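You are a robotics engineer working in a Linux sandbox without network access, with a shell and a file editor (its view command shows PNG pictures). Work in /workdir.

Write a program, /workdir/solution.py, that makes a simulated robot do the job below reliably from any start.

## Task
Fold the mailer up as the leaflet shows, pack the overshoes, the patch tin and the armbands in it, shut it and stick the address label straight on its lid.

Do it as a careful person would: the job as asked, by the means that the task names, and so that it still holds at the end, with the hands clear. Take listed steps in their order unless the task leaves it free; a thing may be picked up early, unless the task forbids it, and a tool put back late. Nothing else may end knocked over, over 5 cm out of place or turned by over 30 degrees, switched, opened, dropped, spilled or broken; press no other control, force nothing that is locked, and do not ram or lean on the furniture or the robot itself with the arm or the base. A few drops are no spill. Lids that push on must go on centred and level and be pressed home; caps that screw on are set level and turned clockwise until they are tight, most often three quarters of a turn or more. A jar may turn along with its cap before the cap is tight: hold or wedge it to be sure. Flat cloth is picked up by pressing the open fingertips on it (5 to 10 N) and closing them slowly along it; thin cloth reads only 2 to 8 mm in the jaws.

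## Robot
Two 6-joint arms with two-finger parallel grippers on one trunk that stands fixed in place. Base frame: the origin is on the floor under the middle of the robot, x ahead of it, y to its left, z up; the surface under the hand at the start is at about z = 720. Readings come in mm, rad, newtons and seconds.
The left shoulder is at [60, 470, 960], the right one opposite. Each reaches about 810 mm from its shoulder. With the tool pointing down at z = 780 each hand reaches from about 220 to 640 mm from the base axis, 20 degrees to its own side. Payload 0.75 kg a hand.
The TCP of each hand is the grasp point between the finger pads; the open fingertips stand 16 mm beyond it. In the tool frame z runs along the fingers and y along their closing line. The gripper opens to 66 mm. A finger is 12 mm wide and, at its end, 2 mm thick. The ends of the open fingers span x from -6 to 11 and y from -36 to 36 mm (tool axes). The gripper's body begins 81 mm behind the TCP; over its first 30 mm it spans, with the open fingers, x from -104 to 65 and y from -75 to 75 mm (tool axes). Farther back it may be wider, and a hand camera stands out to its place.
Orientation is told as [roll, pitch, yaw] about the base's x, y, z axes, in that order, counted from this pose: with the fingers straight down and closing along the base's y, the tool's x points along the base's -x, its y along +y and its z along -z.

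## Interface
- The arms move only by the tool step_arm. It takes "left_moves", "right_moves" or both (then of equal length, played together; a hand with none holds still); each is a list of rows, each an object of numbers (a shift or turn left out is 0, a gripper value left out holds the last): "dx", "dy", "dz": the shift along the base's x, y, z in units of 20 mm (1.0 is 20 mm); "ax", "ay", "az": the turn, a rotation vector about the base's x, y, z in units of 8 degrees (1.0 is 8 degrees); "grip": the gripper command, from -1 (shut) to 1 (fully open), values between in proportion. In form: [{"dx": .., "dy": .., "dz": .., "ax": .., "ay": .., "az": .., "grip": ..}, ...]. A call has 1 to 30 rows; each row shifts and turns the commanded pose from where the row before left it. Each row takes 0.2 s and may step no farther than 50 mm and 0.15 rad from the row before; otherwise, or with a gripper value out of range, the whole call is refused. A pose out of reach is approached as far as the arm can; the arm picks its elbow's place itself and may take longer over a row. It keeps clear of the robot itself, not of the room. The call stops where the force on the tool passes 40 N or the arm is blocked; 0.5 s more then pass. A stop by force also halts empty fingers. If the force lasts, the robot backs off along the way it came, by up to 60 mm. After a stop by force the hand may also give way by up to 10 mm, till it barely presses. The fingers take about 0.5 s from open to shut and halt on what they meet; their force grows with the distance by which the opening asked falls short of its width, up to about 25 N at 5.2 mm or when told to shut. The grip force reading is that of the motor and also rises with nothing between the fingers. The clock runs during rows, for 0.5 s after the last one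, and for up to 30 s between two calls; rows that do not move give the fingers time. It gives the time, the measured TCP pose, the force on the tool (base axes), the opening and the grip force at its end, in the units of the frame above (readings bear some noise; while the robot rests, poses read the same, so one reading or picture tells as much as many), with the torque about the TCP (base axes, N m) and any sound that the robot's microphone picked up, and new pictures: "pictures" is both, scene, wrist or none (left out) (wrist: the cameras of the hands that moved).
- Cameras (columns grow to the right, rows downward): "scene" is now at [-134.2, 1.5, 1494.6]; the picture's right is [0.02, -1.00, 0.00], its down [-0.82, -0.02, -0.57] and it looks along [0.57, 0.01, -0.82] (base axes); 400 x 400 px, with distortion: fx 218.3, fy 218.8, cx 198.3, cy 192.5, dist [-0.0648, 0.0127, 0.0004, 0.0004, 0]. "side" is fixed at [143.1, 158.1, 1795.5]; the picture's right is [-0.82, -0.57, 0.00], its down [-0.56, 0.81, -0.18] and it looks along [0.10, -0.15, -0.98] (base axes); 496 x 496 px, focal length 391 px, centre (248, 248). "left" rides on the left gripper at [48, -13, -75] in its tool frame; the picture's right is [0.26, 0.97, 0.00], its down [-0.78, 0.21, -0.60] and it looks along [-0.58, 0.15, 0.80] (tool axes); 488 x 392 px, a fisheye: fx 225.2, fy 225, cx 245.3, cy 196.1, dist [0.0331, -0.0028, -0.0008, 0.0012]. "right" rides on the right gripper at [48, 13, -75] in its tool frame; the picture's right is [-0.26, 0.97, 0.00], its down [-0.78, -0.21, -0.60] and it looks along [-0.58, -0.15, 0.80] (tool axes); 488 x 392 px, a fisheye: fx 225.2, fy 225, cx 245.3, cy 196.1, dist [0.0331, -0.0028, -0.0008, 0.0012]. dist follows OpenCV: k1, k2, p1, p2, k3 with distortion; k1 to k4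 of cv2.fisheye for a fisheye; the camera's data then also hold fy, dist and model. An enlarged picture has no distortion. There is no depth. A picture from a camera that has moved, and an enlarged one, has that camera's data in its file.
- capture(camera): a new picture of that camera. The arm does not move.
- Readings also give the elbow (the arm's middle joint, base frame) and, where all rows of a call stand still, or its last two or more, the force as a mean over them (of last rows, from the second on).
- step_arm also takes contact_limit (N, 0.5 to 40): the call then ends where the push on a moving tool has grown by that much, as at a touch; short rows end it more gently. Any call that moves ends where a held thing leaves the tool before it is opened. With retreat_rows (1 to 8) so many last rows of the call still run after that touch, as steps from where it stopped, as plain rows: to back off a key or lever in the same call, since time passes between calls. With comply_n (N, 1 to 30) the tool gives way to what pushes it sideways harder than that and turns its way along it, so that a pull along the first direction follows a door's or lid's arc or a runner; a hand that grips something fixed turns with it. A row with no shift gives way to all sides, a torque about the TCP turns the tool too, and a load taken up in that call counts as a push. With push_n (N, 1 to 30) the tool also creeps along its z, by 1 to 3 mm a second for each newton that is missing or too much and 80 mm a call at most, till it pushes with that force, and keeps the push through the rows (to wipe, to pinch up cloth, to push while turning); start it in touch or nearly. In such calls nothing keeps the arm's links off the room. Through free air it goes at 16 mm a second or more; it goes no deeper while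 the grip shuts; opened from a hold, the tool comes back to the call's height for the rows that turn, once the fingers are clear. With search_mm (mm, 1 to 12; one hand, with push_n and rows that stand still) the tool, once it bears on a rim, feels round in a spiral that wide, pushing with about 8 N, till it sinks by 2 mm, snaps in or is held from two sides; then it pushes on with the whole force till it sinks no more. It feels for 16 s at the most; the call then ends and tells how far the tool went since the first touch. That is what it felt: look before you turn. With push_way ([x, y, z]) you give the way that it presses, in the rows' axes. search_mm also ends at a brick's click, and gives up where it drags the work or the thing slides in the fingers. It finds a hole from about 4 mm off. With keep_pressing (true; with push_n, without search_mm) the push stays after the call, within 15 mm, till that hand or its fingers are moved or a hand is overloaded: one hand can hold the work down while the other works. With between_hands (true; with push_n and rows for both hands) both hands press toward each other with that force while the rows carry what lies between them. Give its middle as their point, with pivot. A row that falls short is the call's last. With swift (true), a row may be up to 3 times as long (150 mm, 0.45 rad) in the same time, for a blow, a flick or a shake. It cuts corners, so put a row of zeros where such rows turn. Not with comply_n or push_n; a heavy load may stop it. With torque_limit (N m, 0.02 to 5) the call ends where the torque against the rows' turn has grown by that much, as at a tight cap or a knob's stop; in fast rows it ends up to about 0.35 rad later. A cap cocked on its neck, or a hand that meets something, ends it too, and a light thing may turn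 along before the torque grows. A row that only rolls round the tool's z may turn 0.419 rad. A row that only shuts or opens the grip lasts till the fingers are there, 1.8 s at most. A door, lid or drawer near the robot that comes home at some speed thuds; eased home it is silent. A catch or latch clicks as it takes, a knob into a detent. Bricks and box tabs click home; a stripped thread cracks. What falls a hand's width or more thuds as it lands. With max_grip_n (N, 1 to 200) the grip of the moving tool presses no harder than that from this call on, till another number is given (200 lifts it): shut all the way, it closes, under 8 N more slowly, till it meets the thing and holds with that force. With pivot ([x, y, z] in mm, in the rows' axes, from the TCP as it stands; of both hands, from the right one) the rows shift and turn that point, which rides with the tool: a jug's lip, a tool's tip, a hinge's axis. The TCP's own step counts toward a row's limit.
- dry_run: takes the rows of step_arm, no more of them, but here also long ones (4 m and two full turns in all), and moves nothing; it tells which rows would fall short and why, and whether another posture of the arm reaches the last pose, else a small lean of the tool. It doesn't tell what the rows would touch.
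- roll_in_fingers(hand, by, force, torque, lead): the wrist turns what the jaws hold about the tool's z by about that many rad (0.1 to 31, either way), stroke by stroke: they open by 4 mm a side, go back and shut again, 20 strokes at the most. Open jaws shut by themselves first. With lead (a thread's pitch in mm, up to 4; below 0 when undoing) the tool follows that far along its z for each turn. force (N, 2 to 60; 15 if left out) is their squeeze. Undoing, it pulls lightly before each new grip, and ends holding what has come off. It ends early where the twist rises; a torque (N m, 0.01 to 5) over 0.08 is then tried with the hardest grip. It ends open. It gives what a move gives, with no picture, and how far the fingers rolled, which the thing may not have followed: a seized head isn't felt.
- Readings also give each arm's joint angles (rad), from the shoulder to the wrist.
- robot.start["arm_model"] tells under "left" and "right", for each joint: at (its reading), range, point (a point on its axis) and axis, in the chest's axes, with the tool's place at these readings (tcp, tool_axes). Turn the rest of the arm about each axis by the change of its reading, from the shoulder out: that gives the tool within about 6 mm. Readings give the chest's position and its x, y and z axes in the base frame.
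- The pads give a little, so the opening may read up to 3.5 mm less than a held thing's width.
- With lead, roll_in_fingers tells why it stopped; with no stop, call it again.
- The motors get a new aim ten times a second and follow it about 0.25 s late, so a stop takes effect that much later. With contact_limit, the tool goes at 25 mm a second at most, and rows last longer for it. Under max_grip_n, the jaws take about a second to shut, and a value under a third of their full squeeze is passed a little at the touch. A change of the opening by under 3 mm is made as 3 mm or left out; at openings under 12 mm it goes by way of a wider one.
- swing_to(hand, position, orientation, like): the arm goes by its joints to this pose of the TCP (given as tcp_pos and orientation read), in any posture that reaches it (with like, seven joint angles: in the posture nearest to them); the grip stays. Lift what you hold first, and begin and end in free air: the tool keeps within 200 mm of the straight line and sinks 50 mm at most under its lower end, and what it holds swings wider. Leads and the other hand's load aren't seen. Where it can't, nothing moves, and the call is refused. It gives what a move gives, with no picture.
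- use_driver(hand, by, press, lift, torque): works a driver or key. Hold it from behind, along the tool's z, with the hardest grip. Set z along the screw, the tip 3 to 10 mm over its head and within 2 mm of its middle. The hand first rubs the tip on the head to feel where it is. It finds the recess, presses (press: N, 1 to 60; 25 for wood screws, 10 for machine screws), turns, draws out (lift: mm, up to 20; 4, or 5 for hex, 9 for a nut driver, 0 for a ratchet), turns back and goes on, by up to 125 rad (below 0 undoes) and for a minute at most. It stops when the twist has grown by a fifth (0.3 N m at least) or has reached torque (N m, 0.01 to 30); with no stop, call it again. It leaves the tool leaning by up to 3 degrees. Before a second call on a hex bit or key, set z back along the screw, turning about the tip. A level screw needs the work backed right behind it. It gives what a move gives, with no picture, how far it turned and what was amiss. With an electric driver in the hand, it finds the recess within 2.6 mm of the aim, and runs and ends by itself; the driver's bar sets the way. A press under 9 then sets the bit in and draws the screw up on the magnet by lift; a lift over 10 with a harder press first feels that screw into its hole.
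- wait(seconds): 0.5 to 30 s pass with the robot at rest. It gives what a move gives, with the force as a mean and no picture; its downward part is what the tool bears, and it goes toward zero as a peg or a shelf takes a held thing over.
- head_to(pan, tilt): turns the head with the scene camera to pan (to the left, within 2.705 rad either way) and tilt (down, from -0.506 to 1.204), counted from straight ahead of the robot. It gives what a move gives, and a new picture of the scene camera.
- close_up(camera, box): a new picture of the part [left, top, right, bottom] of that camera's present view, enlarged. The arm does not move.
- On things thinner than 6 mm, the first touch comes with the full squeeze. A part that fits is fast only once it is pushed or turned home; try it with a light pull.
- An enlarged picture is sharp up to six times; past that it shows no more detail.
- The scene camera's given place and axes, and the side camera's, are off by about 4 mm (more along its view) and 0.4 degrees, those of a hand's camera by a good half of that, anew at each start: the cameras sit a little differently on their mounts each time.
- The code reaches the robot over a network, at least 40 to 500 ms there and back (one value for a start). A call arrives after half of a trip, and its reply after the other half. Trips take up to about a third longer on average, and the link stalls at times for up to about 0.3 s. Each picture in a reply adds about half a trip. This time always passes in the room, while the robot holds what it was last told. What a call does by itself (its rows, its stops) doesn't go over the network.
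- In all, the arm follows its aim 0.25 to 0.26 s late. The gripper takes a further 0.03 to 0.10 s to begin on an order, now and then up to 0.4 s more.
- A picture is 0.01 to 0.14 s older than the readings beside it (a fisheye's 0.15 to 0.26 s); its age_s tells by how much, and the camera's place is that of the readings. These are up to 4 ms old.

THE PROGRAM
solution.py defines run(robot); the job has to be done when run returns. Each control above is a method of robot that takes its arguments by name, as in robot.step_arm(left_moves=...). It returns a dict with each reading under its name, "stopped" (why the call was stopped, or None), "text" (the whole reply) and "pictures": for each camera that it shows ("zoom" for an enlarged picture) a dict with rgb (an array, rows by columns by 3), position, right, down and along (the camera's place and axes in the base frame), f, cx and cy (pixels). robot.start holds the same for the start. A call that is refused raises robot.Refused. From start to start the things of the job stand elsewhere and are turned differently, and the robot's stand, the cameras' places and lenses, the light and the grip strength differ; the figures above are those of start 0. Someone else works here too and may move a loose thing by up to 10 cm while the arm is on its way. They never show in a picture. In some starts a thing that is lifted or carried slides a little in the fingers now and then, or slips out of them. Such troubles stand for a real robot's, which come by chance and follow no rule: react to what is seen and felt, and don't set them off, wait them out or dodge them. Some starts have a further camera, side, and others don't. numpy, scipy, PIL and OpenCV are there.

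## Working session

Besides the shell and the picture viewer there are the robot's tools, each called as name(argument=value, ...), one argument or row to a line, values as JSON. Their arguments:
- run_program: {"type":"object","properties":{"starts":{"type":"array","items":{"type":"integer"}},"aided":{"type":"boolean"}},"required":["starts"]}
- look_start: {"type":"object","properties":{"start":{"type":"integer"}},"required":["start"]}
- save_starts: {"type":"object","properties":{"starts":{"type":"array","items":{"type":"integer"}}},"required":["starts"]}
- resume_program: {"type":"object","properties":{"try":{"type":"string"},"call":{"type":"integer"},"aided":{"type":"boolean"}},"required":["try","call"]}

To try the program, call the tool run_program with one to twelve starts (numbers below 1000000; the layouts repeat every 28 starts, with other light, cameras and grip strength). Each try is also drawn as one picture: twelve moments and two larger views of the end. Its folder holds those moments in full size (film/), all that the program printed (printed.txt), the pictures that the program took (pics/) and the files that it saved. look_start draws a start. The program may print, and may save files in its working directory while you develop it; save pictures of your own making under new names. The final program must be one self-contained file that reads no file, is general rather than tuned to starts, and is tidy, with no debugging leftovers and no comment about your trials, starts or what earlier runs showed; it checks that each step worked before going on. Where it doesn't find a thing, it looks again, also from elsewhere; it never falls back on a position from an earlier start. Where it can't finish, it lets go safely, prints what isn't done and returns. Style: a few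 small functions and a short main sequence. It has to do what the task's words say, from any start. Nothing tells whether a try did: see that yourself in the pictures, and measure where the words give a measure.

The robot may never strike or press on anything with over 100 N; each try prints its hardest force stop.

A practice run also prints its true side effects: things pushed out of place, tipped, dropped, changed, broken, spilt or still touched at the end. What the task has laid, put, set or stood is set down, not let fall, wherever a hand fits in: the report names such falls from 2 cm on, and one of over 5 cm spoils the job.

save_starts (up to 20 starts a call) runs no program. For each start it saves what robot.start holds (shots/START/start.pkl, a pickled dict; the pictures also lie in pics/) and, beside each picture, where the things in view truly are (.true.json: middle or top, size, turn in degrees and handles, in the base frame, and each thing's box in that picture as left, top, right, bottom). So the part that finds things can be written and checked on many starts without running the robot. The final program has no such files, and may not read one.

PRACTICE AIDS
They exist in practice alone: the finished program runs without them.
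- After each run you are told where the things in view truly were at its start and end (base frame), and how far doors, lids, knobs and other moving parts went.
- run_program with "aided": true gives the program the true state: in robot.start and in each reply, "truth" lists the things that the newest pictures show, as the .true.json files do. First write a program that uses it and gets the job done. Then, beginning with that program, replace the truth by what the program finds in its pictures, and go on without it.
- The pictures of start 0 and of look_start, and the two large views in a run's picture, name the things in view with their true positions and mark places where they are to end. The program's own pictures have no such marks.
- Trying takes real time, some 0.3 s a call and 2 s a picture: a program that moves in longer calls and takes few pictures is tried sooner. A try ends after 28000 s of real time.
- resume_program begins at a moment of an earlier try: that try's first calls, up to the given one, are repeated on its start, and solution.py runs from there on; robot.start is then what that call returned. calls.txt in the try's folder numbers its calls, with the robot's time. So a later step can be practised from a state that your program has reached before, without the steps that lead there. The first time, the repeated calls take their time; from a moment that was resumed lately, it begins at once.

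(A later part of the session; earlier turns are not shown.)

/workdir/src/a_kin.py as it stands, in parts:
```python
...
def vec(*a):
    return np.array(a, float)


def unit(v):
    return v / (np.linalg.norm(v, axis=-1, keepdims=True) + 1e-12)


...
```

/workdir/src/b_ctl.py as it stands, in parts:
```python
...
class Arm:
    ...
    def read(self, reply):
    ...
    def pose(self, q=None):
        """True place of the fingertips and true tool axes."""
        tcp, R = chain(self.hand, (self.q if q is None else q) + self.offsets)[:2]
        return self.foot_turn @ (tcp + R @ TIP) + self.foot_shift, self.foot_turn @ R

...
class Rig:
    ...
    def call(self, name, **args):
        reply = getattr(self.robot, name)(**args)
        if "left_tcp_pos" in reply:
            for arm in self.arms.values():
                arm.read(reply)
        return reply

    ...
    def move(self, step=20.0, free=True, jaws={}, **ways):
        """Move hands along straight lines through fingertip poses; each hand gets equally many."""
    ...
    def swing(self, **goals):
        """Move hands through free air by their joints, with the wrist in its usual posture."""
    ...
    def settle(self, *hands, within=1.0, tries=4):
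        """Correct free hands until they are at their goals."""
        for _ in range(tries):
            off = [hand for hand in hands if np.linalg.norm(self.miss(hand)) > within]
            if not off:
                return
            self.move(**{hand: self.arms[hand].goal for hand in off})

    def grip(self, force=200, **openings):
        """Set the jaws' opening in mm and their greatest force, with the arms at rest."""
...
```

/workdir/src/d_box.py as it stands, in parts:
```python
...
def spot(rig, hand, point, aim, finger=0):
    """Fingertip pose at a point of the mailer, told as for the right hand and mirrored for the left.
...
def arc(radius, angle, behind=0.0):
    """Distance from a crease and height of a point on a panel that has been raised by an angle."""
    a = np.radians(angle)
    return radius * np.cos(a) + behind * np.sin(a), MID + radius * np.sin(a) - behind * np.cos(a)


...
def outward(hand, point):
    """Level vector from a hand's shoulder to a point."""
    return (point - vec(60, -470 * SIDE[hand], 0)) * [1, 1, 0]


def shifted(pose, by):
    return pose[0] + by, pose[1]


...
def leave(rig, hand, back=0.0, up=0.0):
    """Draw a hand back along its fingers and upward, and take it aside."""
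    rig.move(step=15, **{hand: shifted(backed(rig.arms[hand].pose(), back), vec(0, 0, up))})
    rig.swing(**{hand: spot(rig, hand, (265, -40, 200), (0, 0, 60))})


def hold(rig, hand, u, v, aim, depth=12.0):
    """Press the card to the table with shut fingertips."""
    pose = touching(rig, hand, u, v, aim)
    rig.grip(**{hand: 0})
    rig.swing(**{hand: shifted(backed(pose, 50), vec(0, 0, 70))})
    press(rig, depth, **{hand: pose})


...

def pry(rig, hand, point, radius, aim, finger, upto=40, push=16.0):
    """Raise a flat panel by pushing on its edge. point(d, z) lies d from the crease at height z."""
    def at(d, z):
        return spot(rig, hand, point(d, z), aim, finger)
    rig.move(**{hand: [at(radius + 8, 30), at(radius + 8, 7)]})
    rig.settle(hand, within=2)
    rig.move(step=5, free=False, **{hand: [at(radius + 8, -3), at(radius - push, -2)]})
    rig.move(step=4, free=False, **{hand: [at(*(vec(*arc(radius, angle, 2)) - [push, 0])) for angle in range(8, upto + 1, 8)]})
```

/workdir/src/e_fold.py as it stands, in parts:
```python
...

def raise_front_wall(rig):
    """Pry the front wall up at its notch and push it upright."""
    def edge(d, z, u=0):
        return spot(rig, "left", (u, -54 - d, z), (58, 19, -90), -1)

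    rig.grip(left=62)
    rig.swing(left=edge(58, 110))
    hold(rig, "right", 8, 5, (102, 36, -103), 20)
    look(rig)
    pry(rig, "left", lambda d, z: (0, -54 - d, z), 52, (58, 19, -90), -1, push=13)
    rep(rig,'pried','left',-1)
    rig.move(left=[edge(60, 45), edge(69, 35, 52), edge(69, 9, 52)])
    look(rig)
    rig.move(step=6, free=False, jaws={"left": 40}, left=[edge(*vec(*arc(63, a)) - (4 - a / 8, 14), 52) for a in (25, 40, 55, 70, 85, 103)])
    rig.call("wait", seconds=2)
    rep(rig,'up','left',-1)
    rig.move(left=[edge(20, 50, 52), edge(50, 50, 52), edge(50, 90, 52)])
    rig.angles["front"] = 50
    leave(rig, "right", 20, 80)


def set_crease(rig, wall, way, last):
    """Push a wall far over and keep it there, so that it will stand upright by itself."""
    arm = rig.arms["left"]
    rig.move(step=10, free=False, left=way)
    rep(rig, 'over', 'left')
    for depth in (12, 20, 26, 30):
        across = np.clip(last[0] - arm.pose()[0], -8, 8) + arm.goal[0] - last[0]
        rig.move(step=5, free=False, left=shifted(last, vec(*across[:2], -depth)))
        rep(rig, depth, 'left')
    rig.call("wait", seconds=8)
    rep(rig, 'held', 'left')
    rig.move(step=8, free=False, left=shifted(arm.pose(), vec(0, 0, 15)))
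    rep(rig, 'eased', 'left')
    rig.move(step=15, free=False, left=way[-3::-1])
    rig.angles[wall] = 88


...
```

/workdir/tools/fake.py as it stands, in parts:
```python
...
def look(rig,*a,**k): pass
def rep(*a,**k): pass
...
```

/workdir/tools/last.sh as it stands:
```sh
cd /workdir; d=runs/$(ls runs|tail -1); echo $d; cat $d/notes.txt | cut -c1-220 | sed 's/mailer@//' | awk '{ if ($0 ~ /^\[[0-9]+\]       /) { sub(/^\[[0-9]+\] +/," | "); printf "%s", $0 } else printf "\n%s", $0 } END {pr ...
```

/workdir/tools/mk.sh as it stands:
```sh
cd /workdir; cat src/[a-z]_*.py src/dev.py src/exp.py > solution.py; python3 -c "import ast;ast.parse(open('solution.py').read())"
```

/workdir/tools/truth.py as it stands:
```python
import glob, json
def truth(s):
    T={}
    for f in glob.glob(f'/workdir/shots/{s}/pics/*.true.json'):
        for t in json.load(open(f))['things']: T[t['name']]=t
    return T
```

```bash
cd /workdir && cat tools/plan.py; ls runs; ls runs/033*
```

```text
import sys, itertools, re
IGNORE=[]
CHECK=False
import glob
for f in sorted(glob.glob('/workdir/src/[a-d]_*.py'))+['/workdir/src/dev.py']: exec(open(f).read())
from scipy.spatial import cKDTree
def bpose(box, hand, point, aim, finger=0, gap=0):
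    s=SIDE[hand]; at,B=place_of(*box)
    R=rot_z(np.radians(box[2]+90))@(aim if np.ndim(aim)==2 and s==1 else np.diag([1,-1,1])@aim@np.diag([1,-1,1]) if np.ndim(aim)==2 else tool(s*aim[0],aim[1],s*aim[2]))
    return at+B@(vec(*point)*[s,1,1])-R@vec(0,s*finger*gap/2,0),R
def slabs(box,feeder=232,goods=245):
    at,B=place_of(*box)
    return [('FEEDER',at+B@vec(feeder+150,120,37.5),[300,330,75],box[2]),('GOODS',at+B@vec(-goods-150,60,13),[300,500,26],box[2])]
def ik(hand,pose,near=None):
    q=joints_for(hand,pose[0]-pose[1]@TIP,pose[1],near)
    if q is None: return None,-1
    w=pose[0]-pose[1]@(TIP+[0,0,HAND])-vec(60,-470*SIDE[hand],960)
    return q,min(604-np.linalg.norm(w),5+100*np.min(np.minimum(q-LIMITS[0],LIMITS[1]-q)[[0,1,3,4,5]]))
def frame(box,angles,things=None,show=3,tag='',**hands):
    poses={h:bpose(box,h,*a) for h,a in hands.items()}; gaps={h:(a[3] if len(a)>3 else 0) for h,a in hands.items()}
    iks={h:ik(h,p) for h,p in poses.items()}
    c=clearances(poses,gaps,{h:v[0] for h,v in iks.items()},panel_poses(place_of(*box),angles),slabs(box) if things is None else things)
    if show: print(tag,{h[0]:round(v[1]) for h,v in iks.items()},[(round(d),w.replace('right','R').replace('left','L')) for d,w in c[:show]])
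    return min(c[0][0],min(v[1] for v in iks.values()))
def panel_cloud(box,angles,d=7):
    out=[]
    for n,(p,R) in panel_poses(place_of(*box),angles).items():
        poly=np.array(PANELS[n][3],float); g=np.stack(np.meshgrid(np.arange(poly[:,0].min(),poly[:,0].max(),d),np.arange(poly[:,1].min(),poly[:,1].max(),d),[0]),-1).reshape(-1,3)
        g=np.vstack([g[poly_dist(g,poly)==0],rim(poly,3.0)[0]]); out.append(g@R.T+p)
    return np.vstack(out)
BODY=np.vstack([_surf(*v,d=20) for v in PARTS.values()])
def search(boxes,hand,frames,aims,top=6,other=None,slab={},fingerw=True):
    """frames: list of (angles, point, finger, gap); one aim for all"""
    pre=[]
    for box in boxes:
        for angles,point,finger,gap in frames:
            cloud=panel_cloud(box,angles)
            if other:
                p,R=bpose(box,'left' if hand=='right' else 'right',*other); cloud=np.vstack([cloud,np.vstack(list(PART_PTS.values())+[finger_pts(0,1),finger_pts(0,-1)])@R.T+p])
            F=np.vstack([finger_pts(gap,s) for s in (1,-1)]); F=F[F[:,2]<-20][::2]
            pre.append((box,cKDTree(cloud),point,finger,gap,F,slabs(box,**slab)))
    res=[]; cut=-99
    for aim in aims:
        worst=(99,'')
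        for k,(box,tree,point,finger,gap,F,things) in enumerate(pre):
            p,R=bpose(box,hand,point,aim,finger,gap); m=ik(hand,(p,R))[1]
            if m<5: worst=(-99,'ik'); break
            P=BODY@R.T+p
            c=[(m,'ik'),(P[:,2].min()-TABLE,'table'),(box_dist(P,(-400,-700,800),(182,700,835)).min(),'deck')]+[(box_dist((P-c)@rot_z(np.radians(y)),-np.array(sz)/2,np.array(sz)/2).min(),n) for n,c,sz,y in things]
            if min(c)[0]>cut:
                L=(tree.data-p)@R; c.append((min(box_dist(L,lo,hi).min() for lo,hi in PARTS.values())-1.5,'panel'))
                if fingerw: c.append(((tree.query(F@R.T+p)[0].min()-3)*4+2,'finger'))
            worst=min(worst,(min(c)[0],min(c)[1]+str(k)))
            if worst[0]<cut: break
        if worst[0]>cut:
            res.append((round(worst[0],1),aim,worst[1])); res.sort(key=lambda r:-r[0]); res=res[:top]
            if len(res)==top: cut=res[-1][0]
    return res
def aims(towards=range(-30,200,15),leans=range(0,76,10),yaws=range(-180,180,15)):
    return [(t,l,y) for l in leans for t in (towards if l else [0]) for y in yaws]
def on_panel(name,angles,u,v,w=0):
    P=panel_poses((vec(0,0,0),np.eye(3)),angles)[name]; B=rot_z(-np.pi/2); return P[0]+P[1]@vec(u,v,w),B@P[1]@B.T
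def pr(tag,res): print(tag,[(float(a),b,c) for a,b,c in res])

def show(tag,boxes,angles,**hands):
    """angles are for the true left/right names"""
    out=[]
    for box in boxes:
        poses={h:bpose(box,h,*a) for h,a in hands.items()}; gaps={h:(a[3] if len(a)>3 else 0) for h,a in hands.items()}
        iks={h:ik(h,x) for h,x in poses.items()}
        c=clearances(poses,gaps,{h:v[0] for h,v in iks.items()},panel_poses(place_of(*box),angles),slabs(box))
        out.append(' '.join(f"{h[0]}{v[1]:.0f}"+('' if v[0] is None else '('+','.join(f'{x:.1f}' for x in v[0][3:])+')') for h,v in iks.items())+f" {c[0][0]:.0f} "+c[0][1].replace('right','R').replace('left','L'))
    print(tag,' | '.join(out))
def score(boxes,hand,fr,aim,things,other=None):
    angles,point,finger,gap=fr; worst=(99,'')
    for box in boxes:
        p,R=bpose(box,hand,point,aim,finger,gap); q,m=ik(hand,(p,R))
        poses={hand:(p,R)}; gaps={hand:gap}
        if other:
            o='left' if hand=='right' else 'right'; poses[o]=bpose(box,o,*other); gaps[o]=0
        c=clearances(poses,gaps,{hand:q},panel_poses(place_of(*box),angles),things(box),only=[hand],far=20)
        c=[x for x in c if not ('finger-' in x[1] and 'finger-finger' not in x[1] and 'deck' not in x[1] and 'FEEDER' not in x[1] and 'GOODS' not in x[1])]
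        worst=min(worst,c[0],(m,'ik'))
    return worst
def chain_search(boxes,hand,frames,aim,things=slabs,other=None,cap=15,pen=0.06):
    """greedy: each frame's aim is refined from the one before"""
    out=[]
    for fr in frames:
        start=np.array(aim,float); f=lambda a: min(cap,score(boxes,hand,fr,tuple(a),things,other)[0])-pen*np.linalg.norm((a-start)*[.7,1,.7])
        best=start.copy(); fb=f(best)
        for st in (12,6,3):
            for _ in range(6):
                cands=[best+st*np.array(d)*[1.3,.6,1.3] for d in itertools.product((-1,0,1),repeat=3) if 0<sum(map(abs,d))<3]
                v=[f(c) for c in cands]; k=int(np.argmax(v))
                if v[k]<=fb+.05: break
                best,fb=cands[k],v[k]
        aim=tuple(int(round(x)) for x in best); sc=score(boxes,hand,fr,aim,things,other); print('  ',np.round(fr[1]),aim,round(sc[0],1),sc[1]); out.append(aim)
    return out
def opt_path(boxes,hand,mk,way,things=slabs,other=None,cap=14,iters=500,free=None,seed=0):
    """way: list of (params..., aim); mk(*params) -> frame. Random local search on the aims."""
    rng=np.random.default_rng(seed); P=np.array([w[:-1] for w in way],float); A=np.array([w[-1] for w in way],float); n=len(way)
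    def seg(A,k):
        worst=(99,''); tot=0
        R0,R1=tool(*A[k]),tool(*A[k+1])
        for t in ((0,.33,.67,1) if k==n-2 else (0,.33,.67)):
            R=turn(t*turn_of(R1@R0.T))@R0; o=other(*(P[k]+t*(P[k+1]-P[k]))) if callable(other) else other
            sc=score(boxes,hand,mk(*(P[k]+t*(P[k+1]-P[k]))),R,things,o); worst=min(worst,sc); tot+=max(0,cap-sc[0])**2
        return tot+np.degrees(np.linalg.norm(turn_of(R1@R0.T)))**2*0.02,worst
    S=[seg(A,k) for k in range(n-1)]
    for it in range(iters):
        k=rng.integers(n); m=min(n,k+rng.integers(1,3)); B=A.copy(); B[k:m]+=np.round(rng.normal(size=3)*[9,4,12]*rng.choice([.4,1,1.6]))
        if free and not all(free(j,B[j]) for j in range(k,m)): continue
        ks=range(max(0,k-1),min(n-1,m)); new={j:seg(B,j) for j in ks}
        if sum(v[0] for v in new.values())<sum(S[j][0] for j in ks):
            A=B
            for j in ks: S[j]=new[j]
    print(', '.join(str(tuple(w[:-1])+(tuple(int(x) for x in a),)) for w,a in zip(way,A)))
    print([(round(float(s[1][0])),s[1][1].replace('right ','').replace('left ','L')) for s in S])
def best_aim(boxes,hand,frames,cands,things=slabs,top=6,fingers=True):
    """frames: (angles, point, finger, gap, other) ; other=(point,aim,finger,gap) or None"""
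    res=[]; cut=-99; o='left' if hand=='right' else 'right'
    for aim in cands:
        worst=(99,'')
        for box in boxes:
            for k,(angles,point,finger,gap,other) in enumerate(frames):
                p,R=bpose(box,hand,point,aim,finger,gap); q,m=ik(hand,(p,R))
                if m<max(3,cut): worst=(-99,'ik'); break
                poses={hand:(p,R)}; gaps={hand:gap}
                if other: poses[o]=bpose(box,o,*other); gaps[o]=other[3] if len(other)>3 else 0
                c=clearances(poses,gaps,{hand:q},panel_poses(place_of(*box),angles),things(box),far=25,only=None if other else [hand])
                c=[x for x in c if hand in x[1].split('-')[0] or '-'+hand+' ' in x[1] and x[1].split(' ')[-1] in PARTS or x[1]=='finger-finger']
                worst=min(worst,(c[0][0],c[0][1].replace('right ','').replace('left ','L')+str(k)),(m,'ik'))
                if worst[0]<cut: break
            if worst[0]<cut or worst[0]==-99: break
        if worst[0]>cut:
            res.append((round(worst[0],1),aim,worst[1])); res.sort(key=lambda r:-r[0]); res=res[:top]
            if len(res)==top: cut=res[-1][0]
    return res
def joint_score(boxes,frames,things=slabs):
    """frames: (angles, {hand:(point,aim,finger,gap)})"""
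    worst=(99,'')
    for box in boxes:
        for k,(angles,hands) in enumerate(frames):
            poses={h:bpose(box,h,*a) for h,a in hands.items()}; gaps={h:(a[3] if len(a)>3 else 0) for h,a in hands.items()}
            iks={h:ik(h,x) for h,x in poses.items()}
            c=clearances(poses,gaps,{h:v[0] for h,v in iks.items()},panel_poses(place_of(*box),angles),things(box),far=25)
            c=[x for x in c if not any(re.search(p,x[1]) for p in IGNORE)] or [(30,'far')]
            worst=min(worst,(round(float(c[0][0]),1),c[0][1].replace('right','R').replace('left','L')+str(k)),(round(float(min(v[1] for v in iks.values())),1),'ik'+str(k)))
    return worst
def climb(f,x,steps,iters=150,seed=0,lo=None,hi=None):
    rng=np.random.default_rng(seed); x=np.array(x,float); best=f(x)
    for it in range(iters):
        y=np.round(x+rng.normal(size=len(x))*steps*(rng.random(len(x))<.5)*rng.choice([.4,1,2]))
        if lo is not None: y=np.clip(y,lo,hi)
        v=f(y)
        if v[0]>best[0]: x,best=y,v
    print([int(k) for k in x],best); return x
def tune(boxes,mk,way,steps,lo,hi,iters=400,cap=18,seed=0,things=slabs,smooth=0.01):
    """way: rows (fixed..., free...) with the last three an aim; steps/lo/hi for every column (0 = fixed). mk(row_without_aim, R) -> frames"""
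    rng=np.random.default_rng(seed); A=np.array(way,float); n=len(A); steps=np.array(steps,float)
    def seg(A,k):
        R0,R1=tool(*A[k,-3:]),tool(*A[k+1,-3:]); w=turn_of(R1@R0.T); worst=(99,''); tot=0
        for t in ((0,.5,1) if k==n-2 else (0,.5)):
            sc=joint_score(boxes,mk(*(A[k,:-3]+t*(A[k+1,:-3]-A[k,:-3])),turn(t*w)@R0),things); worst=min(worst,sc); tot+=max(0,cap-sc[0])**2
        return tot+smooth*(np.degrees(np.linalg.norm(w))**2+((A[k,:-3]-A[k+1,:-3])[steps[:-3]>0]**2).sum()),worst
    S=[seg(A,k) for k in range(n-1)]
    for it in range(iters):
        c=np.array([s[0] for s in S])+1; k=min(n-1,rng.choice(n-1,p=c/c.sum())+rng.integers(2)); a,b=max(0,k-rng.integers(2)*rng.integers(3)),min(n,k+1+rng.integers(2)*rng.integers(3))
        B=A.copy(); B[a:b]+=np.round(rng.normal(size=len(steps))*steps*rng.choice([.4,1,2])*(rng.random(len(steps))<.7)); B=np.where(steps>0,np.clip(B,lo,hi),A)
        ks=range(max(0,a-1),min(n-1,b)); new={j:seg(B,j) for j in ks}
        if sum(v[0] for v in new.values())<sum(S[j][0] for j in ks):
            A=B
            for j in ks: S[j]=new[j]
    print(', '.join(str(tuple(int(x) for x in r[:-3])+(tuple(int(x) for x in r[-3:]),)) for r in A)); print([(round(s[1][0]),s[1][1]) for s in S])
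003_start0
004_start0
005_start5
006_start5
006_start9
007_start14
007_start9
008_start9
009_start9
010_start9
011_start9
012_start9
013_start9
014_start9
015_start9
016_start9
017_start9
018_start9
019_start9
020_start9
021_start9
022_start9
023_start9
024_start9
025_start9
026_start9
027_start9
028_start9
029_start9
030_start9
031_start9
032_start9
033_start9
calls.txt
cp_front1.pkl
film
film.png
log.pkl
notes.txt
pics
printed.txt
solution.py
```

View /workdir/start0/pics/000_scene.png

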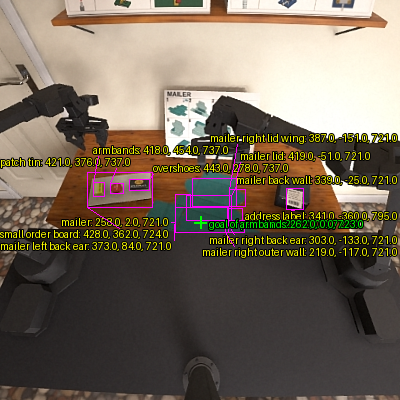

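View /workdir/runs/033_start9/film.png

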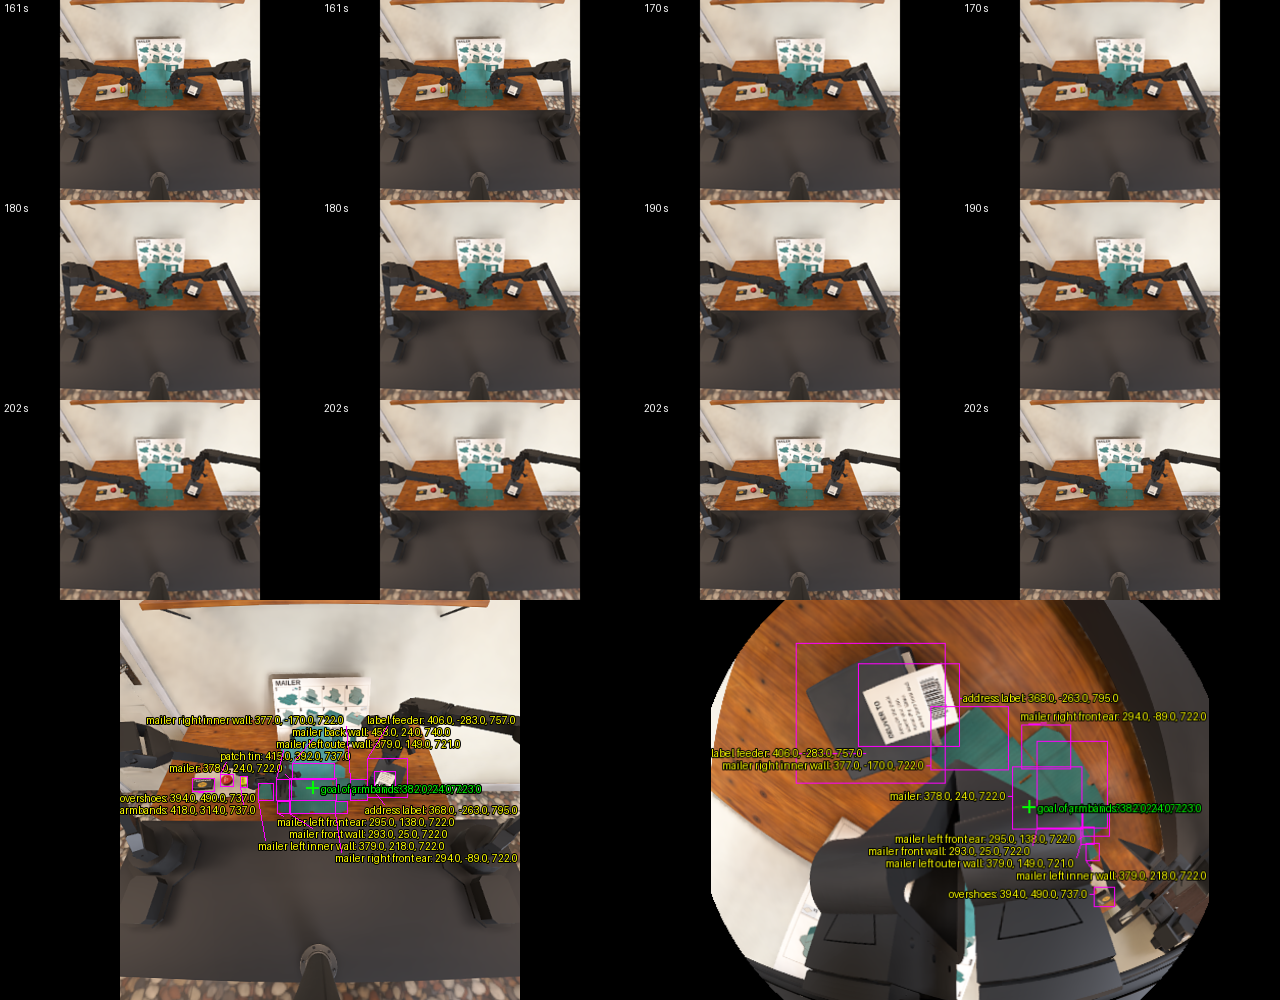

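```bash
cd /workdir && sh tools/last.sh; cat runs/030_start9/notes.txt | cut -c1-200 | head -70
```

```text
runs/033_start9

[99]   CLEAR press:664<hold:682 {'R d405-R inner': 0, 'R d405-R top': 1, 'R d405-table': 2}
[101] look bawa=36 frwa=1 Rwato=1 [380.0, 29.0, 721.0],-90.0,0
[103]   CLEAR pry:719<raise_front_wall:770 {'L fish-R rail': 6}
[104] pried [  0.4 -81.5  32.9] [-2.2  2.4 -7.8] 62.3 | frwa=1 bawa=36 Rouwa=1 Rwato=1 [382.0, 30.0, 721.0],-90.0,0
[107] look frwa=1 bawa=36 Rouwa=1 Rwato=1 [382.0, 30.0, 721.0],-90.0,0
[109] up [ 50.8 -36.2  49.9] [-7.2  7.   3.6] 39.1 | bawa=36 frwa=1 Rouwa=1 Rwato=1 [382.0, 30.0, 721.0],-90.0,0
[115] look frwa=1 bawa=36 [378.0, 24.0, 722.0],-90.0,0
[115] CHECKPOINT front1
[102] look frwa=1 Rwato=1 bawa=36 mailer@[380.0, 30.0, 721.0],-90.0,0
[106] pried [ 41.2 -87.   39.9] [-2.4  2.2 -8.3] 66.1
[107]       Rwato=1 bawa=36 Lwato=1 mailer@[388.0, 30.0, 721.0],-94.0,0
[109] look Rwato=1 bawa=36 Lwato=1 mailer@[388.0, 30.0, 721.0],-94.0,0
[111] up [ 39.3 -52.7  49.3] [-8.6 10.   1.5] 66.1
[112]       Rwato=1 bawa=36 mailer@[388.0, 31.0, 721.0],-94.0,0
[116] look Lwato=1 bawa=36 mailer@[386.0, 29.0, 722.0],-94.0,0
[116] CHECKPOINT front1
[125] look Lliwi=2 bawa=36 Rwato=1 mailer@[387.0, 30.0, 721.0],-94.0,0
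[128] pass1 Lliwi=4 li=3 bawa=62 tufl=-1 mailer@[388.0, 28.0, 721.0],-96.0,0
[132]   CLEAR press:664<hold:682 {'R wrist-deck': 5}
[134] over [48.4 12.3 56.7] [ 8.7 -3.7 -1.7] 0.0
[135]       Rwato=2 Lliwi=5 li=3 bawa=124 mailer@[381.0, 26.0, 722.0],-93.0,0
[136] 12 [40.1 22.5 33.9] [-5.6  8.8 10.9] 0.0
[137]       Rwato=2 bawa=138 Rbaea=-4 Lbaea=-3 li=1 Lliwi=3 mailer@[381.0, 27.0, 721.0],-93.0,0
[138] 20 [38.9 20.4 30.9] [16.6 -6.5 13.2] 0.0
[139]       Rwato=2 bawa=142 Lbaea=-10 Rbaea=-10 li=1 Lliwi=3 mailer@[381.0, 27.0, 721.0],-93.0,0
[140] 26 [39.6 17.6 29.2] [19.7 -8.9 13. ] 0.0
[141]       Rwato=2 bawa=145 Lbaea=-18 Rbaea=-18 li=1 Lliwi=3 mailer@[380.0, 27.0, 721.0],-93.0,0
[142] 30 [39.3 17.4 28.1] [15.6 -6.5 14.7] 0.0
[143]       Rwato=2 bawa=147 Lbaea=-23 Rbaea=-23 li=1 Lliwi=3 mailer@[380.0, 27.0, 721.0],-92.0,0
[144] held [40.4 13.3 24.3] [10.  -4.3 12.4] 0.0
[145]       Rwato=2 bawa=153 Rliwi=-1 Lbaea=-44 Rbaea=-44 Lliwi=3 mailer@[378.0, 28.0, 721.0],-92.0,0
[146] eased [39.1 18.4 41.3] [ 3.1 -2.9 -6.3] 0.0
[147]       Rwato=2 bawa=133 Lbaea=-21 Rliwi=-1 Rbaea=-21 Lliwi=3 mailer@[376.0, 29.0, 722.0],-91.0,0
[147]   CLEAR set_crease:795<crease_walls:813 {'L fish-L wing': 1}
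[151] look Rwato=2 Rbaea=-21 Rliwi=-1 bawa=91 li=1 mailer@[376.0, 30.0, 722.0],-91.0,0
[151] CHECKPOINT back
[153]   CLEAR crease_walls:820 {'L rail-deck': -2}
[154]   CLEAR set_crease:785<crease_walls:821 {'L rail-deck': 3}
[155] over [40.2  0.1 49.1] [-7.2 10.3  4.7] 33.9
[156]       Rwato=2 bawa=91 li=1 Lliwi=3 Rbaea=-21 Lbaea=-21 mailer@[376.0, 30.0, 722.0],-91.0,0
[157] 12 [40.8  9.  28.7] [-7.3 10.6  4.5] 33.9
[158]       Rwato=2 bawa=91 Lbaea=-21 li=1 Rbaea=-21 Lliwi=3 mailer@[376.0, 30.0, 722.0],-91.0,0
[159] 20 [40.2  6.3 20.2] [-6.7 10.4  4.7] 33.9
[160]       Rwato=2 bawa=91 Lbaea=-21 Rbaea=-21 li=1 mailer@[376.0, 30.0, 722.0],-91.0,0
[161] 26 [41.9  9.  13.7] [-6.8 10.5  5.8] 33.9
[162]       Rwato=2 bawa=91 Lbaea=-21 Rbaea=-21 li=1 mailer@[376.0, 30.0, 722.0],-91.0,0
[163] 30 [39.3  8.2 10.5] [-5.2 13.   5.1] 33.9
[164]       Rwato=2 bawa=91 Lbaea=-21 Rbaea=-21 mailer@[376.0, 30.0, 722.0],-91.0,0
[165] held [37.9  8.5 10.7] [-2.5  5.2  4.5] 33.9
[166]       Rwato=2 bawa=91 Lbaea=-21 Rbaea=-21 li=1 mailer@[376.0, 30.0, 722.0],-91.0,0
[167] eased [36.9  9.5 25.8] [ 0.1 -0.2 -8.2] 33.9
[168]       Rwato=2 bawa=91 Lbaea=-21 li=1 Rbaea=-21 mailer@[376.0, 30.0, 722.0],-91.0,0
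[168]   CLEAR set_crease:795<crease_walls:821 {'L rail-deck': 3}
[172] look Rwato=2 Rbaea=-21 Rliwi=-1 bawa=91 li=1 mailer@[376.0, 30.0, 722.0],-91.0,0
[172] CHECKPOINT walls
[173] look Rwato=2 Rbaea=-21 Rliwi=-1 bawa=91 li=1 mailer@[376.0, 30.0, 722.0],-91.0,0
[176]   CLEAR fold_ear:839<fold_ears:855 {'L d405-L wing': 0}
[179] right back ear [78.1 64.9 38.2] [10.4 23.  -1.5] 0.0
[180]       Lbaea=56 Rwato=2 Rouwa=4 Rfrea=4 Louwa=-16 Lliwi=-3 Rbaea=-21 bawa=102 Lwato=6 mailer@[377.0, 29.0, 729.0],-91.0,4
[180]   CLEAR fold_ear:842<fold_ears:855 {'L d405-L wing': 3}
[184] look Rwato=2 Rfrea=1 Rbaea=-21 Rliwi=-1 bawa=85 Lliwi=-3 mailer@[351.0, 33.0, 722.0],-81.0,1
[189] right front ear [ 52.4 -41.2  26.4] [-4.1  7.8  3.3] 0.0
[190]       Rwato=2 Rfrea=1 Louwa=-2 Rbaea=-21 Lbaea=31 bawa=85 mailer@[351.0, 33.0, 722.0],-81.0,1
[194] look Rwato=2 Rfrea=1 Rbaea=-21 Rliwi=-1 bawa=85 mailer@[351.0, 33.0, 722.0],-81.0,1
[198]   CLEAR press:663<hold:682 {'L rail-deck': -10, 'L motor-deck': -7}
[199]   TEXT ["left hand out of reach, approached as far as the arm can: row 3 (row 3: the arm would meet the robot's body; short by 18.0 mm and 0.017 rad)"] None
```

```bash
cd /workdir && cat tools/stiff.py; cat tools/layouts.py; python3 tools/layouts.py | head -40
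```

```text
import pickle,numpy as np,glob
exec(open('tools/plan.py').read())
np.set_printoptions(precision=2,suppress=True)
rows=[]
for f in sorted(glob.glob('runs/*/log.pkl')):
  try: L=pickle.load(open(f,'rb'))
  except Exception: continue
  prev=None
  for e in L:
    n,kw,r=e[:3]
    if n!='step_arm':
        if n in('swing_to',): prev=None
        continue
    cur={}
    for h in SIDE:
        told=np.delete(r[h+'_joint angles'],2); Rm=Rotation.from_euler('xyz',r[h+'_orientation']).as_matrix()@DOWN
        q=joints_for(h,np.array(r[h+'_tcp_pos']),Rm,told)
        if q is None: continue
        tcp,R,pts,ax=chain(h,q)
        cur[h]=(q,(np.cross(ax,tcp-pts)@np.array(r[h+'_force']))/1000+ax@np.array(r[h+'_ft_torque']),tcp,R)
        if prev and h in prev and h+'_moves' in kw and not r['stopped'] and 'out of reach' not in r['text'] and abs(q[4])>0.4:
            p,R0=prev[h][2:]
            for row in kw[h+'_moves']:
                p=p+20*vec(*[row.get(k,0) for k in ('dx','dy','dz')]); R0=turn(np.radians(8*vec(*[row.get(k,0) for k in ('ax','ay','az')])))@R0
            qc=joints_for(h,p,R0,q)
            if qc is not None and np.abs(qc-prev[h][0]).max()<0.1: rows.append(np.r_[np.degrees(qc-q),cur[h][1]-prev[h][1],cur[h][1]])
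    prev=cur
A=np.array(rows); print(len(A))
for j in range(6):
    k=least_squares(lambda k:A[:,j]*k-A[:,6+j],[-1.],loss='soft_l1',f_scale=0.1).x[0]
    print(j,'Nm/deg',round(k,3),'Nm/rad',round(k*57.3),'mad',np.median(np.abs(A[:,j]*k-A[:,6+j])).round(3),'signal',np.std(A[:,6+j]).round(2),'tau pct',np.percentile(A[:,12+j],[10,25,75,90]))
import sys; sys.path.insert(0,'/workdir/tools')
import numpy as np
from truth import truth
def rect(c,size,yaw):
    a=np.radians(yaw); R=np.array([[np.cos(a),-np.sin(a)],[np.sin(a),np.cos(a)]])
    return np.array([[1,1],[1,-1],[-1,-1],[-1,1]])*np.array(size[:2])/2@R.T+np.array(c[:2])
def things(s):
    T=truth(s); out={}
    for n in ('overshoes','patch tin','armbands','small order board','label feeder'):
        if n in T: out[n]=(n,np.array(T[n]['centre']),T[n]['size'],T[n]['yaw'])
    if 'label feeder' not in out:
        l=T['address label']; a=np.radians(l['yaw']+90)
        out['label feeder']=('label feeder',np.r_[np.array(l['centre'][:2])+43*np.array([np.cos(a),np.sin(a)]),757.5],[120,118,75],l['yaw'])
    if 'small order board' not in out:
        a,b=np.array(T['overshoes']['centre']),np.array(T['armbands']['centre']); out['small order board']=('small order board',np.r_[((a*1.1+b)/2.1)[:2],724.5],[270,150,9],np.degrees(np.arctan2(*(a-b)[1::-1])))
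    return T,out
if __name__=='__main__':
    for s in range(28):
        T,o=things(s); row=[]
        def span(n,x0,x1):
            P=rect(*o[n][1:]); Q=np.vstack([np.linspace(a,b,60) for a,b in zip(P,np.roll(P,-1,0))]); Q=Q[(Q[:,0]>x0)&(Q[:,0]<x1)]
            return (Q[:,1].min(),Q[:,1].max()) if len(Q) else (700,-700)
        for xc in (290,330,375):
            row.append((int(span('small order board',xc-55,xc+55)[0]),int(span('label feeder',xc-55,xc+55)[1])))
        m=T['mailer']
        print(s,m['centre'][:2],m['yaw'],'|',row,[a-b for a,b in row],'feeder',o['label feeder'][1][:2].round(),'all',int(span('small order board',0,900)[0]),int(span('label feeder',0,900)[1]))
0 [258.0, 2.0] -108.0 | [(405, -297), (216, -297), (216, -297)] [702, 513, 513] feeder [ 382. -373.] all 216 -297
1 [307.0, 70.0] -112.0 | [(700, -700), (458, -700), (447, -172)] [1400, 1158, 619] feeder [ 494. -221.] all 398 -150
2 [314.0, -65.0] -97.0 | [(420, -700), (370, -338), (312, -337)] [1120, 708, 649] feeder [ 440. -397.] all 215 -336
3 [294.0, -15.0] -81.0 | [(197, -378), (165, -345), (153, -345)] [575, 510, 498] feeder [ 381. -429.] all 153 -345
4 [330.0, 117.0] -96.0 | [(395, -219), (392, -219), (388, -219)] [614, 611, 607] feeder [ 366. -291.] all 373 -219
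5 [306.0, 122.0] -89.0 | [(364, -700), (364, -700), (372, -142)] [1064, 1064, 514] feeder [ 451. -202.] all 364 -138
6 [319.0, 95.0] -63.0 | [(450, -179), (361, -173), (361, -167)] [629, 534, 528] feeder [ 391. -233.] all 361 -165
7 [360.0, 132.0] -77.0 | [(700, -700), (458, -155), (442, -153)] [1400, 613, 595] feeder [ 421. -214.] all 381 -150
8 [328.0, 90.0] -106.0 | [(424, -348), (394, -250), (361, -250)] [772, 644, 611] feeder [ 415. -326.] all 275 -250
9 [333.0, 29.0] -91.0 | [(328, -272), (260, -202), (260, -202)] [600, 462, 462] feeder [ 406. -283.] all 260 -202
10 [272.0, -42.0] -80.0 | [(256, -313), (233, -301), (208, -288)] [569, 534, 496] feeder [ 411. -356.] all 186 -282
11 [282.0, 44.0] -62.0 | [(268, -700), (268, -259), (268, -235)] [968, 527, 503] feeder [ 450. -292.] all 268 -211
12 [267.0, 29.0] -75.0 | [(700, -189), (301, -184), (295, -177)] [889, 485, 472] feeder [ 389. -244.] all 283 -176
13 [285.0, 41.0] -93.0 | [(271, -272), (263, -249), (255, -223)] [543, 512, 478] feeder [ 417. -300.] all 252 -218
14 [302.0, 36.0] -95.0 | [(305, -287), (292, -273), (279, -273)] [592, 565, 552] feeder [ 377. -354.] all 266 -273
15 [268.0, -32.0] -112.0 | [(322, -345), (295, -345), (267, -345)] [667, 640, 612] feeder [ 359. -427.] all 235 -345
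16 [269.0, -24.0] -122.0 | [(242, -302), (227, -297), (227, -293)] [544, 524, 520] feeder [ 402. -357.] all 227 -290
17 [283.0, 107.0] -68.0 | [(481, -211), (458, -199), (429, -184)] [692, 657, 613] feeder [ 417. -251.] all 373 -176
18 [314.0, 136.0] -84.0 | [(700, -700), (444, -700), (431, -267)] [1400, 1144, 698] feeder [ 502. -244.] all 368 -167
19 [250.0, 48.0] -95.0 | [(387, -199), (384, -199), (379, -202)] [586, 583, 581] feeder [ 353. -273.] all 368 -199
20 [303.0, -63.0] -109.0 | [(275, -700), (210, -429), (169, -375)] [975, 639, 544] feeder [ 435. -459.] all 169 -375
21 [319.0, -119.0] -103.0 | [(304, -700), (271, -700), (233, -352)] [1004, 971, 585] feeder [ 496. -391.] all 171 -313
22 [331.0, 53.0] -96.0 | [(384, -700), (352, -700), (313, -196)] [1084, 1052, 509] feeder [ 479. -255.] all 239 -186
23 [251.0, 26.0] -105.0 | [(427, -214), (317, -205), (317, -194)] [641, 522, 511] feeder [ 409. -261.] all 317 -189
24 [281.0, 0.0] -87.0 | [(382, -275), (361, -234), (338, -234)] [657, 595, 572] feeder [ 390. -315.] all 265 -234
25 [279.0, 100.0] -53.0 | [(379, -237), (386, -204), (393, -168)] [616, 590, 561] feeder [ 423. -251.] all 377 -167
26 [273.0, 14.0] -62.0 | [(314, -700), (316, -294), (325, -294)] [1014, 610, 619] feeder [ 434. -361.] all 314 -294
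27 [290.0, 170.0] -113.0 | [(446, -700), (446, -180), (449, -157)] [1146, 626, 606] feeder [ 434. -222.] all 446 -142
```

```bash
cd /workdir && timeout 300 python3 tools/stiff.py
```

```text
784
0 Nm/deg -1.831 Nm/rad -105 mad 0.407 signal 1.11 tau pct [-1.44 -0.49  0.4   1.08]
1 Nm/deg -0.93 Nm/rad -53 mad 0.665 signal 2.61 tau pct [-2.34 -0.51  1.17  2.86]
2 Nm/deg -6.635 Nm/rad -380 mad 1.254 signal 4.18 tau pct [-4.74 -3.69  3.77  4.74]
3 Nm/deg -0.145 Nm/rad -8 mad 0.146 signal 0.48 tau pct [-0.57 -0.24  0.17  0.35]
4 Nm/deg -0.074 Nm/rad -4 mad 0.601 signal 2.37 tau pct [-2.86 -2.    1.98  2.62]
5 Nm/deg -0.024 Nm/rad -1 mad 0.035 signal 0.07 tau pct [-0.1  -0.06  0.04  0.09]
```

```bash
cd /workdir && python3 - <<'E'
import re
s=open('src/d_box.py').read()
a=s.index('def pry(')
s=s[:a]+'''def pushing(hand, pose, force):
    """Where to aim so as to push with a force at a pose; an arm is softest round its waist."""
    across = np.cross(vec(0, 0, 1), unit(outward(hand, pose[0])))
    return shifted(pose, force + 2.3 * (force @ across) * across)


def pry(rig, hand, point, radius, aim, finger, upto=40, force=8.0):
    """Raise a flat panel by pushing on its edge. point(d, z) lies d from the crease at height z."""
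    def at(d, z):
        return spot(rig, hand, point(d, z), aim, finger)

    push = force * (at(0, 0)[0] - at(1, 0)[0])
    rig.move(**{hand: [at(radius + 8, 30), at(radius + 8, 7)]})
    rig.settle(hand, within=2)
    rig.move(step=5, free=False, **{hand: [at(radius + 8, -3), pushing(hand, at(radius, -2), push)]})
    rig.move(step=4, free=False, **{hand: [pushing(hand, at(*arc(radius, angle, 2)), push) for angle in range(8, upto + 1, 8)]})
'''
open('src/d_box.py','w').write(s)
s=open('src/e_fold.py').read()
a=s.index('def raise_front_wall'); b=s.index('def set_crease')
s=s[:a]+'''def raise_front_wall(rig):
    """Pry the front wall up and push it upright."""
    def edge(d, z, u=50):
        return spot(rig, "left", (u, -54 - d, z), (58, 14, -90), -1)

    rig.grip(left=62)
    rig.swing(left=edge(70, 110, 30))
    hold(rig, "right", 3, 5, (105, 36, -100), 20)
    look(rig)
    pry(rig, "left", lambda d, z: (29, -54 - d, z), 62.7, (0, 10, -90), -1, force=7)
    rep(rig,'pried','left',-1)
    rig.move(left=[edge(62, 48, 35), edge(70, 35), edge(69, 9)])
    look(rig)
    rig.move(step=6, free=False, jaws={"left": 40}, left=[edge(*vec(*arc(63, a)) - (4 - a / 8, 14)) for a in (25, 40, 55, 70, 85, 103)])
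    rig.call("wait", seconds=2)
    rep(rig,'up','left',-1)
    rig.move(left=[edge(20, 50), edge(50, 50), edge(50, 90)])
    rig.angles["front"] = 50
    leave(rig, "right", 20, 80)


'''+s[b:]
open('src/e_fold.py','w').write(s)
E
python3 tools/fake.py "rig.blank=vec(382,30,-90); rig.angles={'back':36}; raise_front_wall(rig)" 9
```

```text
press:664<hold:682 R d405-R top 0@9x1; R d405-table 2@9x1; R d405-R outer 2@9x1
time 32
```

resume_program(
  try="029_start9",
  call=94,
  aided=true,
)

```text
start 9: the program ran to its end; ended at 480 s after 136 calls; force stops 0; side effects: none; picture: runs/034_start9/film.png
truly, at the start (base frame, mm): mailer middle [333.0, 29.0, 721.0], turned -91.0 degrees; overshoes middle [394.0, 490.0, 737.0], turned 93.0 degrees; mailer inside top [337.0, 29.0, 723.0], turned -91.0 degrees; patch tin middle [415.0, 392.0, 737.0], turned 9.0 degrees; armbands middle [418.0, 314.0, 737.0], turned 14.0 degrees; address label middle [368.0, -263.0, 795.0], turned -118.0 degrees; mailer front wall middle [247.0, 30.0, 721.0], turned to 0.0 degrees (shut 90.0, open 0.0); mailer right front ear middle [247.0, -83.0, 721.0], turned to -0.0 degrees (shut 90.0, open 0.0); small order board middle [408.0, 406.0, 724.0], turned 9.0 degrees; mailer right outer wall middle [331.0, -96.0, 721.0], turned to -0.0 degrees (shut 90.0, open 0.0); mailer back wall middle [418.0, 29.0, 721.0], turned to -0.0 degrees (shut 90.0, open 0.0); mailer left front ear middle [250.0, 144.0, 721.0], turned to -0.0 degrees (shut 90.0, open 0.0); mailer left outer wall middle [334.0, 154.0, 721.0], turned to -0.0 degrees (shut 90.0, open 0.0); mailer right wall top middle [331.0, -130.0, 721.0], turned to 0.0 degrees (shut 90.0, open 0.0); mailer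 right back ear middle [416.0, -85.0, 721.0], turned to 0.0 degrees (shut 90.0, open 0.0); mailer left wall top middle [334.0, 189.0, 721.0], turned to 0.0 degrees (shut 90.0, open 0.0)
truly, at the end (base frame, mm): mailer middle [411.0, 18.0, 721.0], turned -98.0 degrees; overshoes middle [394.0, 490.0, 737.0], turned 93.0 degrees; mailer inside top [415.0, 18.0, 723.0], turned -98.0 degrees; patch tin middle [415.0, 392.0, 737.0], turned 9.0 degrees; armbands middle [418.0, 314.0, 737.0], turned 14.0 degrees; address label middle [368.0, -263.0, 795.0], turned -118.0 degrees; label feeder middle [406.0, -283.0, 757.0], turned -118.0 degrees; mailer left lid wing middle [486.0, 114.0, 837.0], turned to -2.1 degrees (shut 90.0, open 0.0); mailer right lid wing middle [455.0, -94.0, 837.0], turned to -1.3 degrees (shut 90.0, open 0.0); mailer left inner wall middle [440.0, 210.0, 722.0], turned to -0.0 degrees (shut 90.0, open 0.0); mailer right inner wall middle [383.0, -174.0, 722.0], turned to 0.5 degrees (shut 90.0, open 0.0); mailer left wall top middle [435.0, 176.0, 722.0], turned to 0.1 degrees (shut 90.0, open 0.0); small order board middle [408.0, 406.0, 724.0], turned 9.0 degrees; mailer right wall top middle [388.0, -140.0, 722.0], turned to 0.5 degrees (shut 90.0, open 0.0); mailer right front ear middle [357.0, -67.0, 758.0], turned to 83.9 degrees (shut 90.0, open 0.0); mailer left front ear middle [383.0, 111.0, 758.0], turned to 96.4 degrees (shut 90.0, open 0.0)
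truly, parts that move: mailer front wall turns from 90 (shut) to 0 (open) degrees: 0 at the start, 0 to 145 on the way, 70.4 at the end; mailer right front ear turns from 90 (shut) to 0 (open) degrees: -0 at the start, -23.9 to 163.5 on the way, 83.9 at the end; mailer right outer wall turns from 90 (shut) to 0 (open) degrees: -0 at the start, -0.2 to 0.8 on the way, 0.2 at the end; mailer back wall turns from 90 (shut) to 0 (open) degrees: -0 at the start, -0 to 160.7 on the way, 87.8 at the end; mailer left front ear turns from 90 (shut) to 0 (open) degrees: -0 at the start, -19.3 to 163.3 on the way, 96.4 at the end; mailer left outer wall turns from 90 (shut) to 0 (open) degrees: -0 at the start, -0 to 0.8 on the way, 0.7 at the end; mailer right wall top turns from 90 (shut) to 0 (open) degrees: 0 at the start, 0 to 1.4 on the way, 0.5 at the end; mailer right back ear turns from 90 (shut) to 0 (open) degrees: 0 at the start, -72.7 to 0.1 on the way, -39.8 at the end
cp front1 115
cp back 152
cp walls 175
cp ears 230
```

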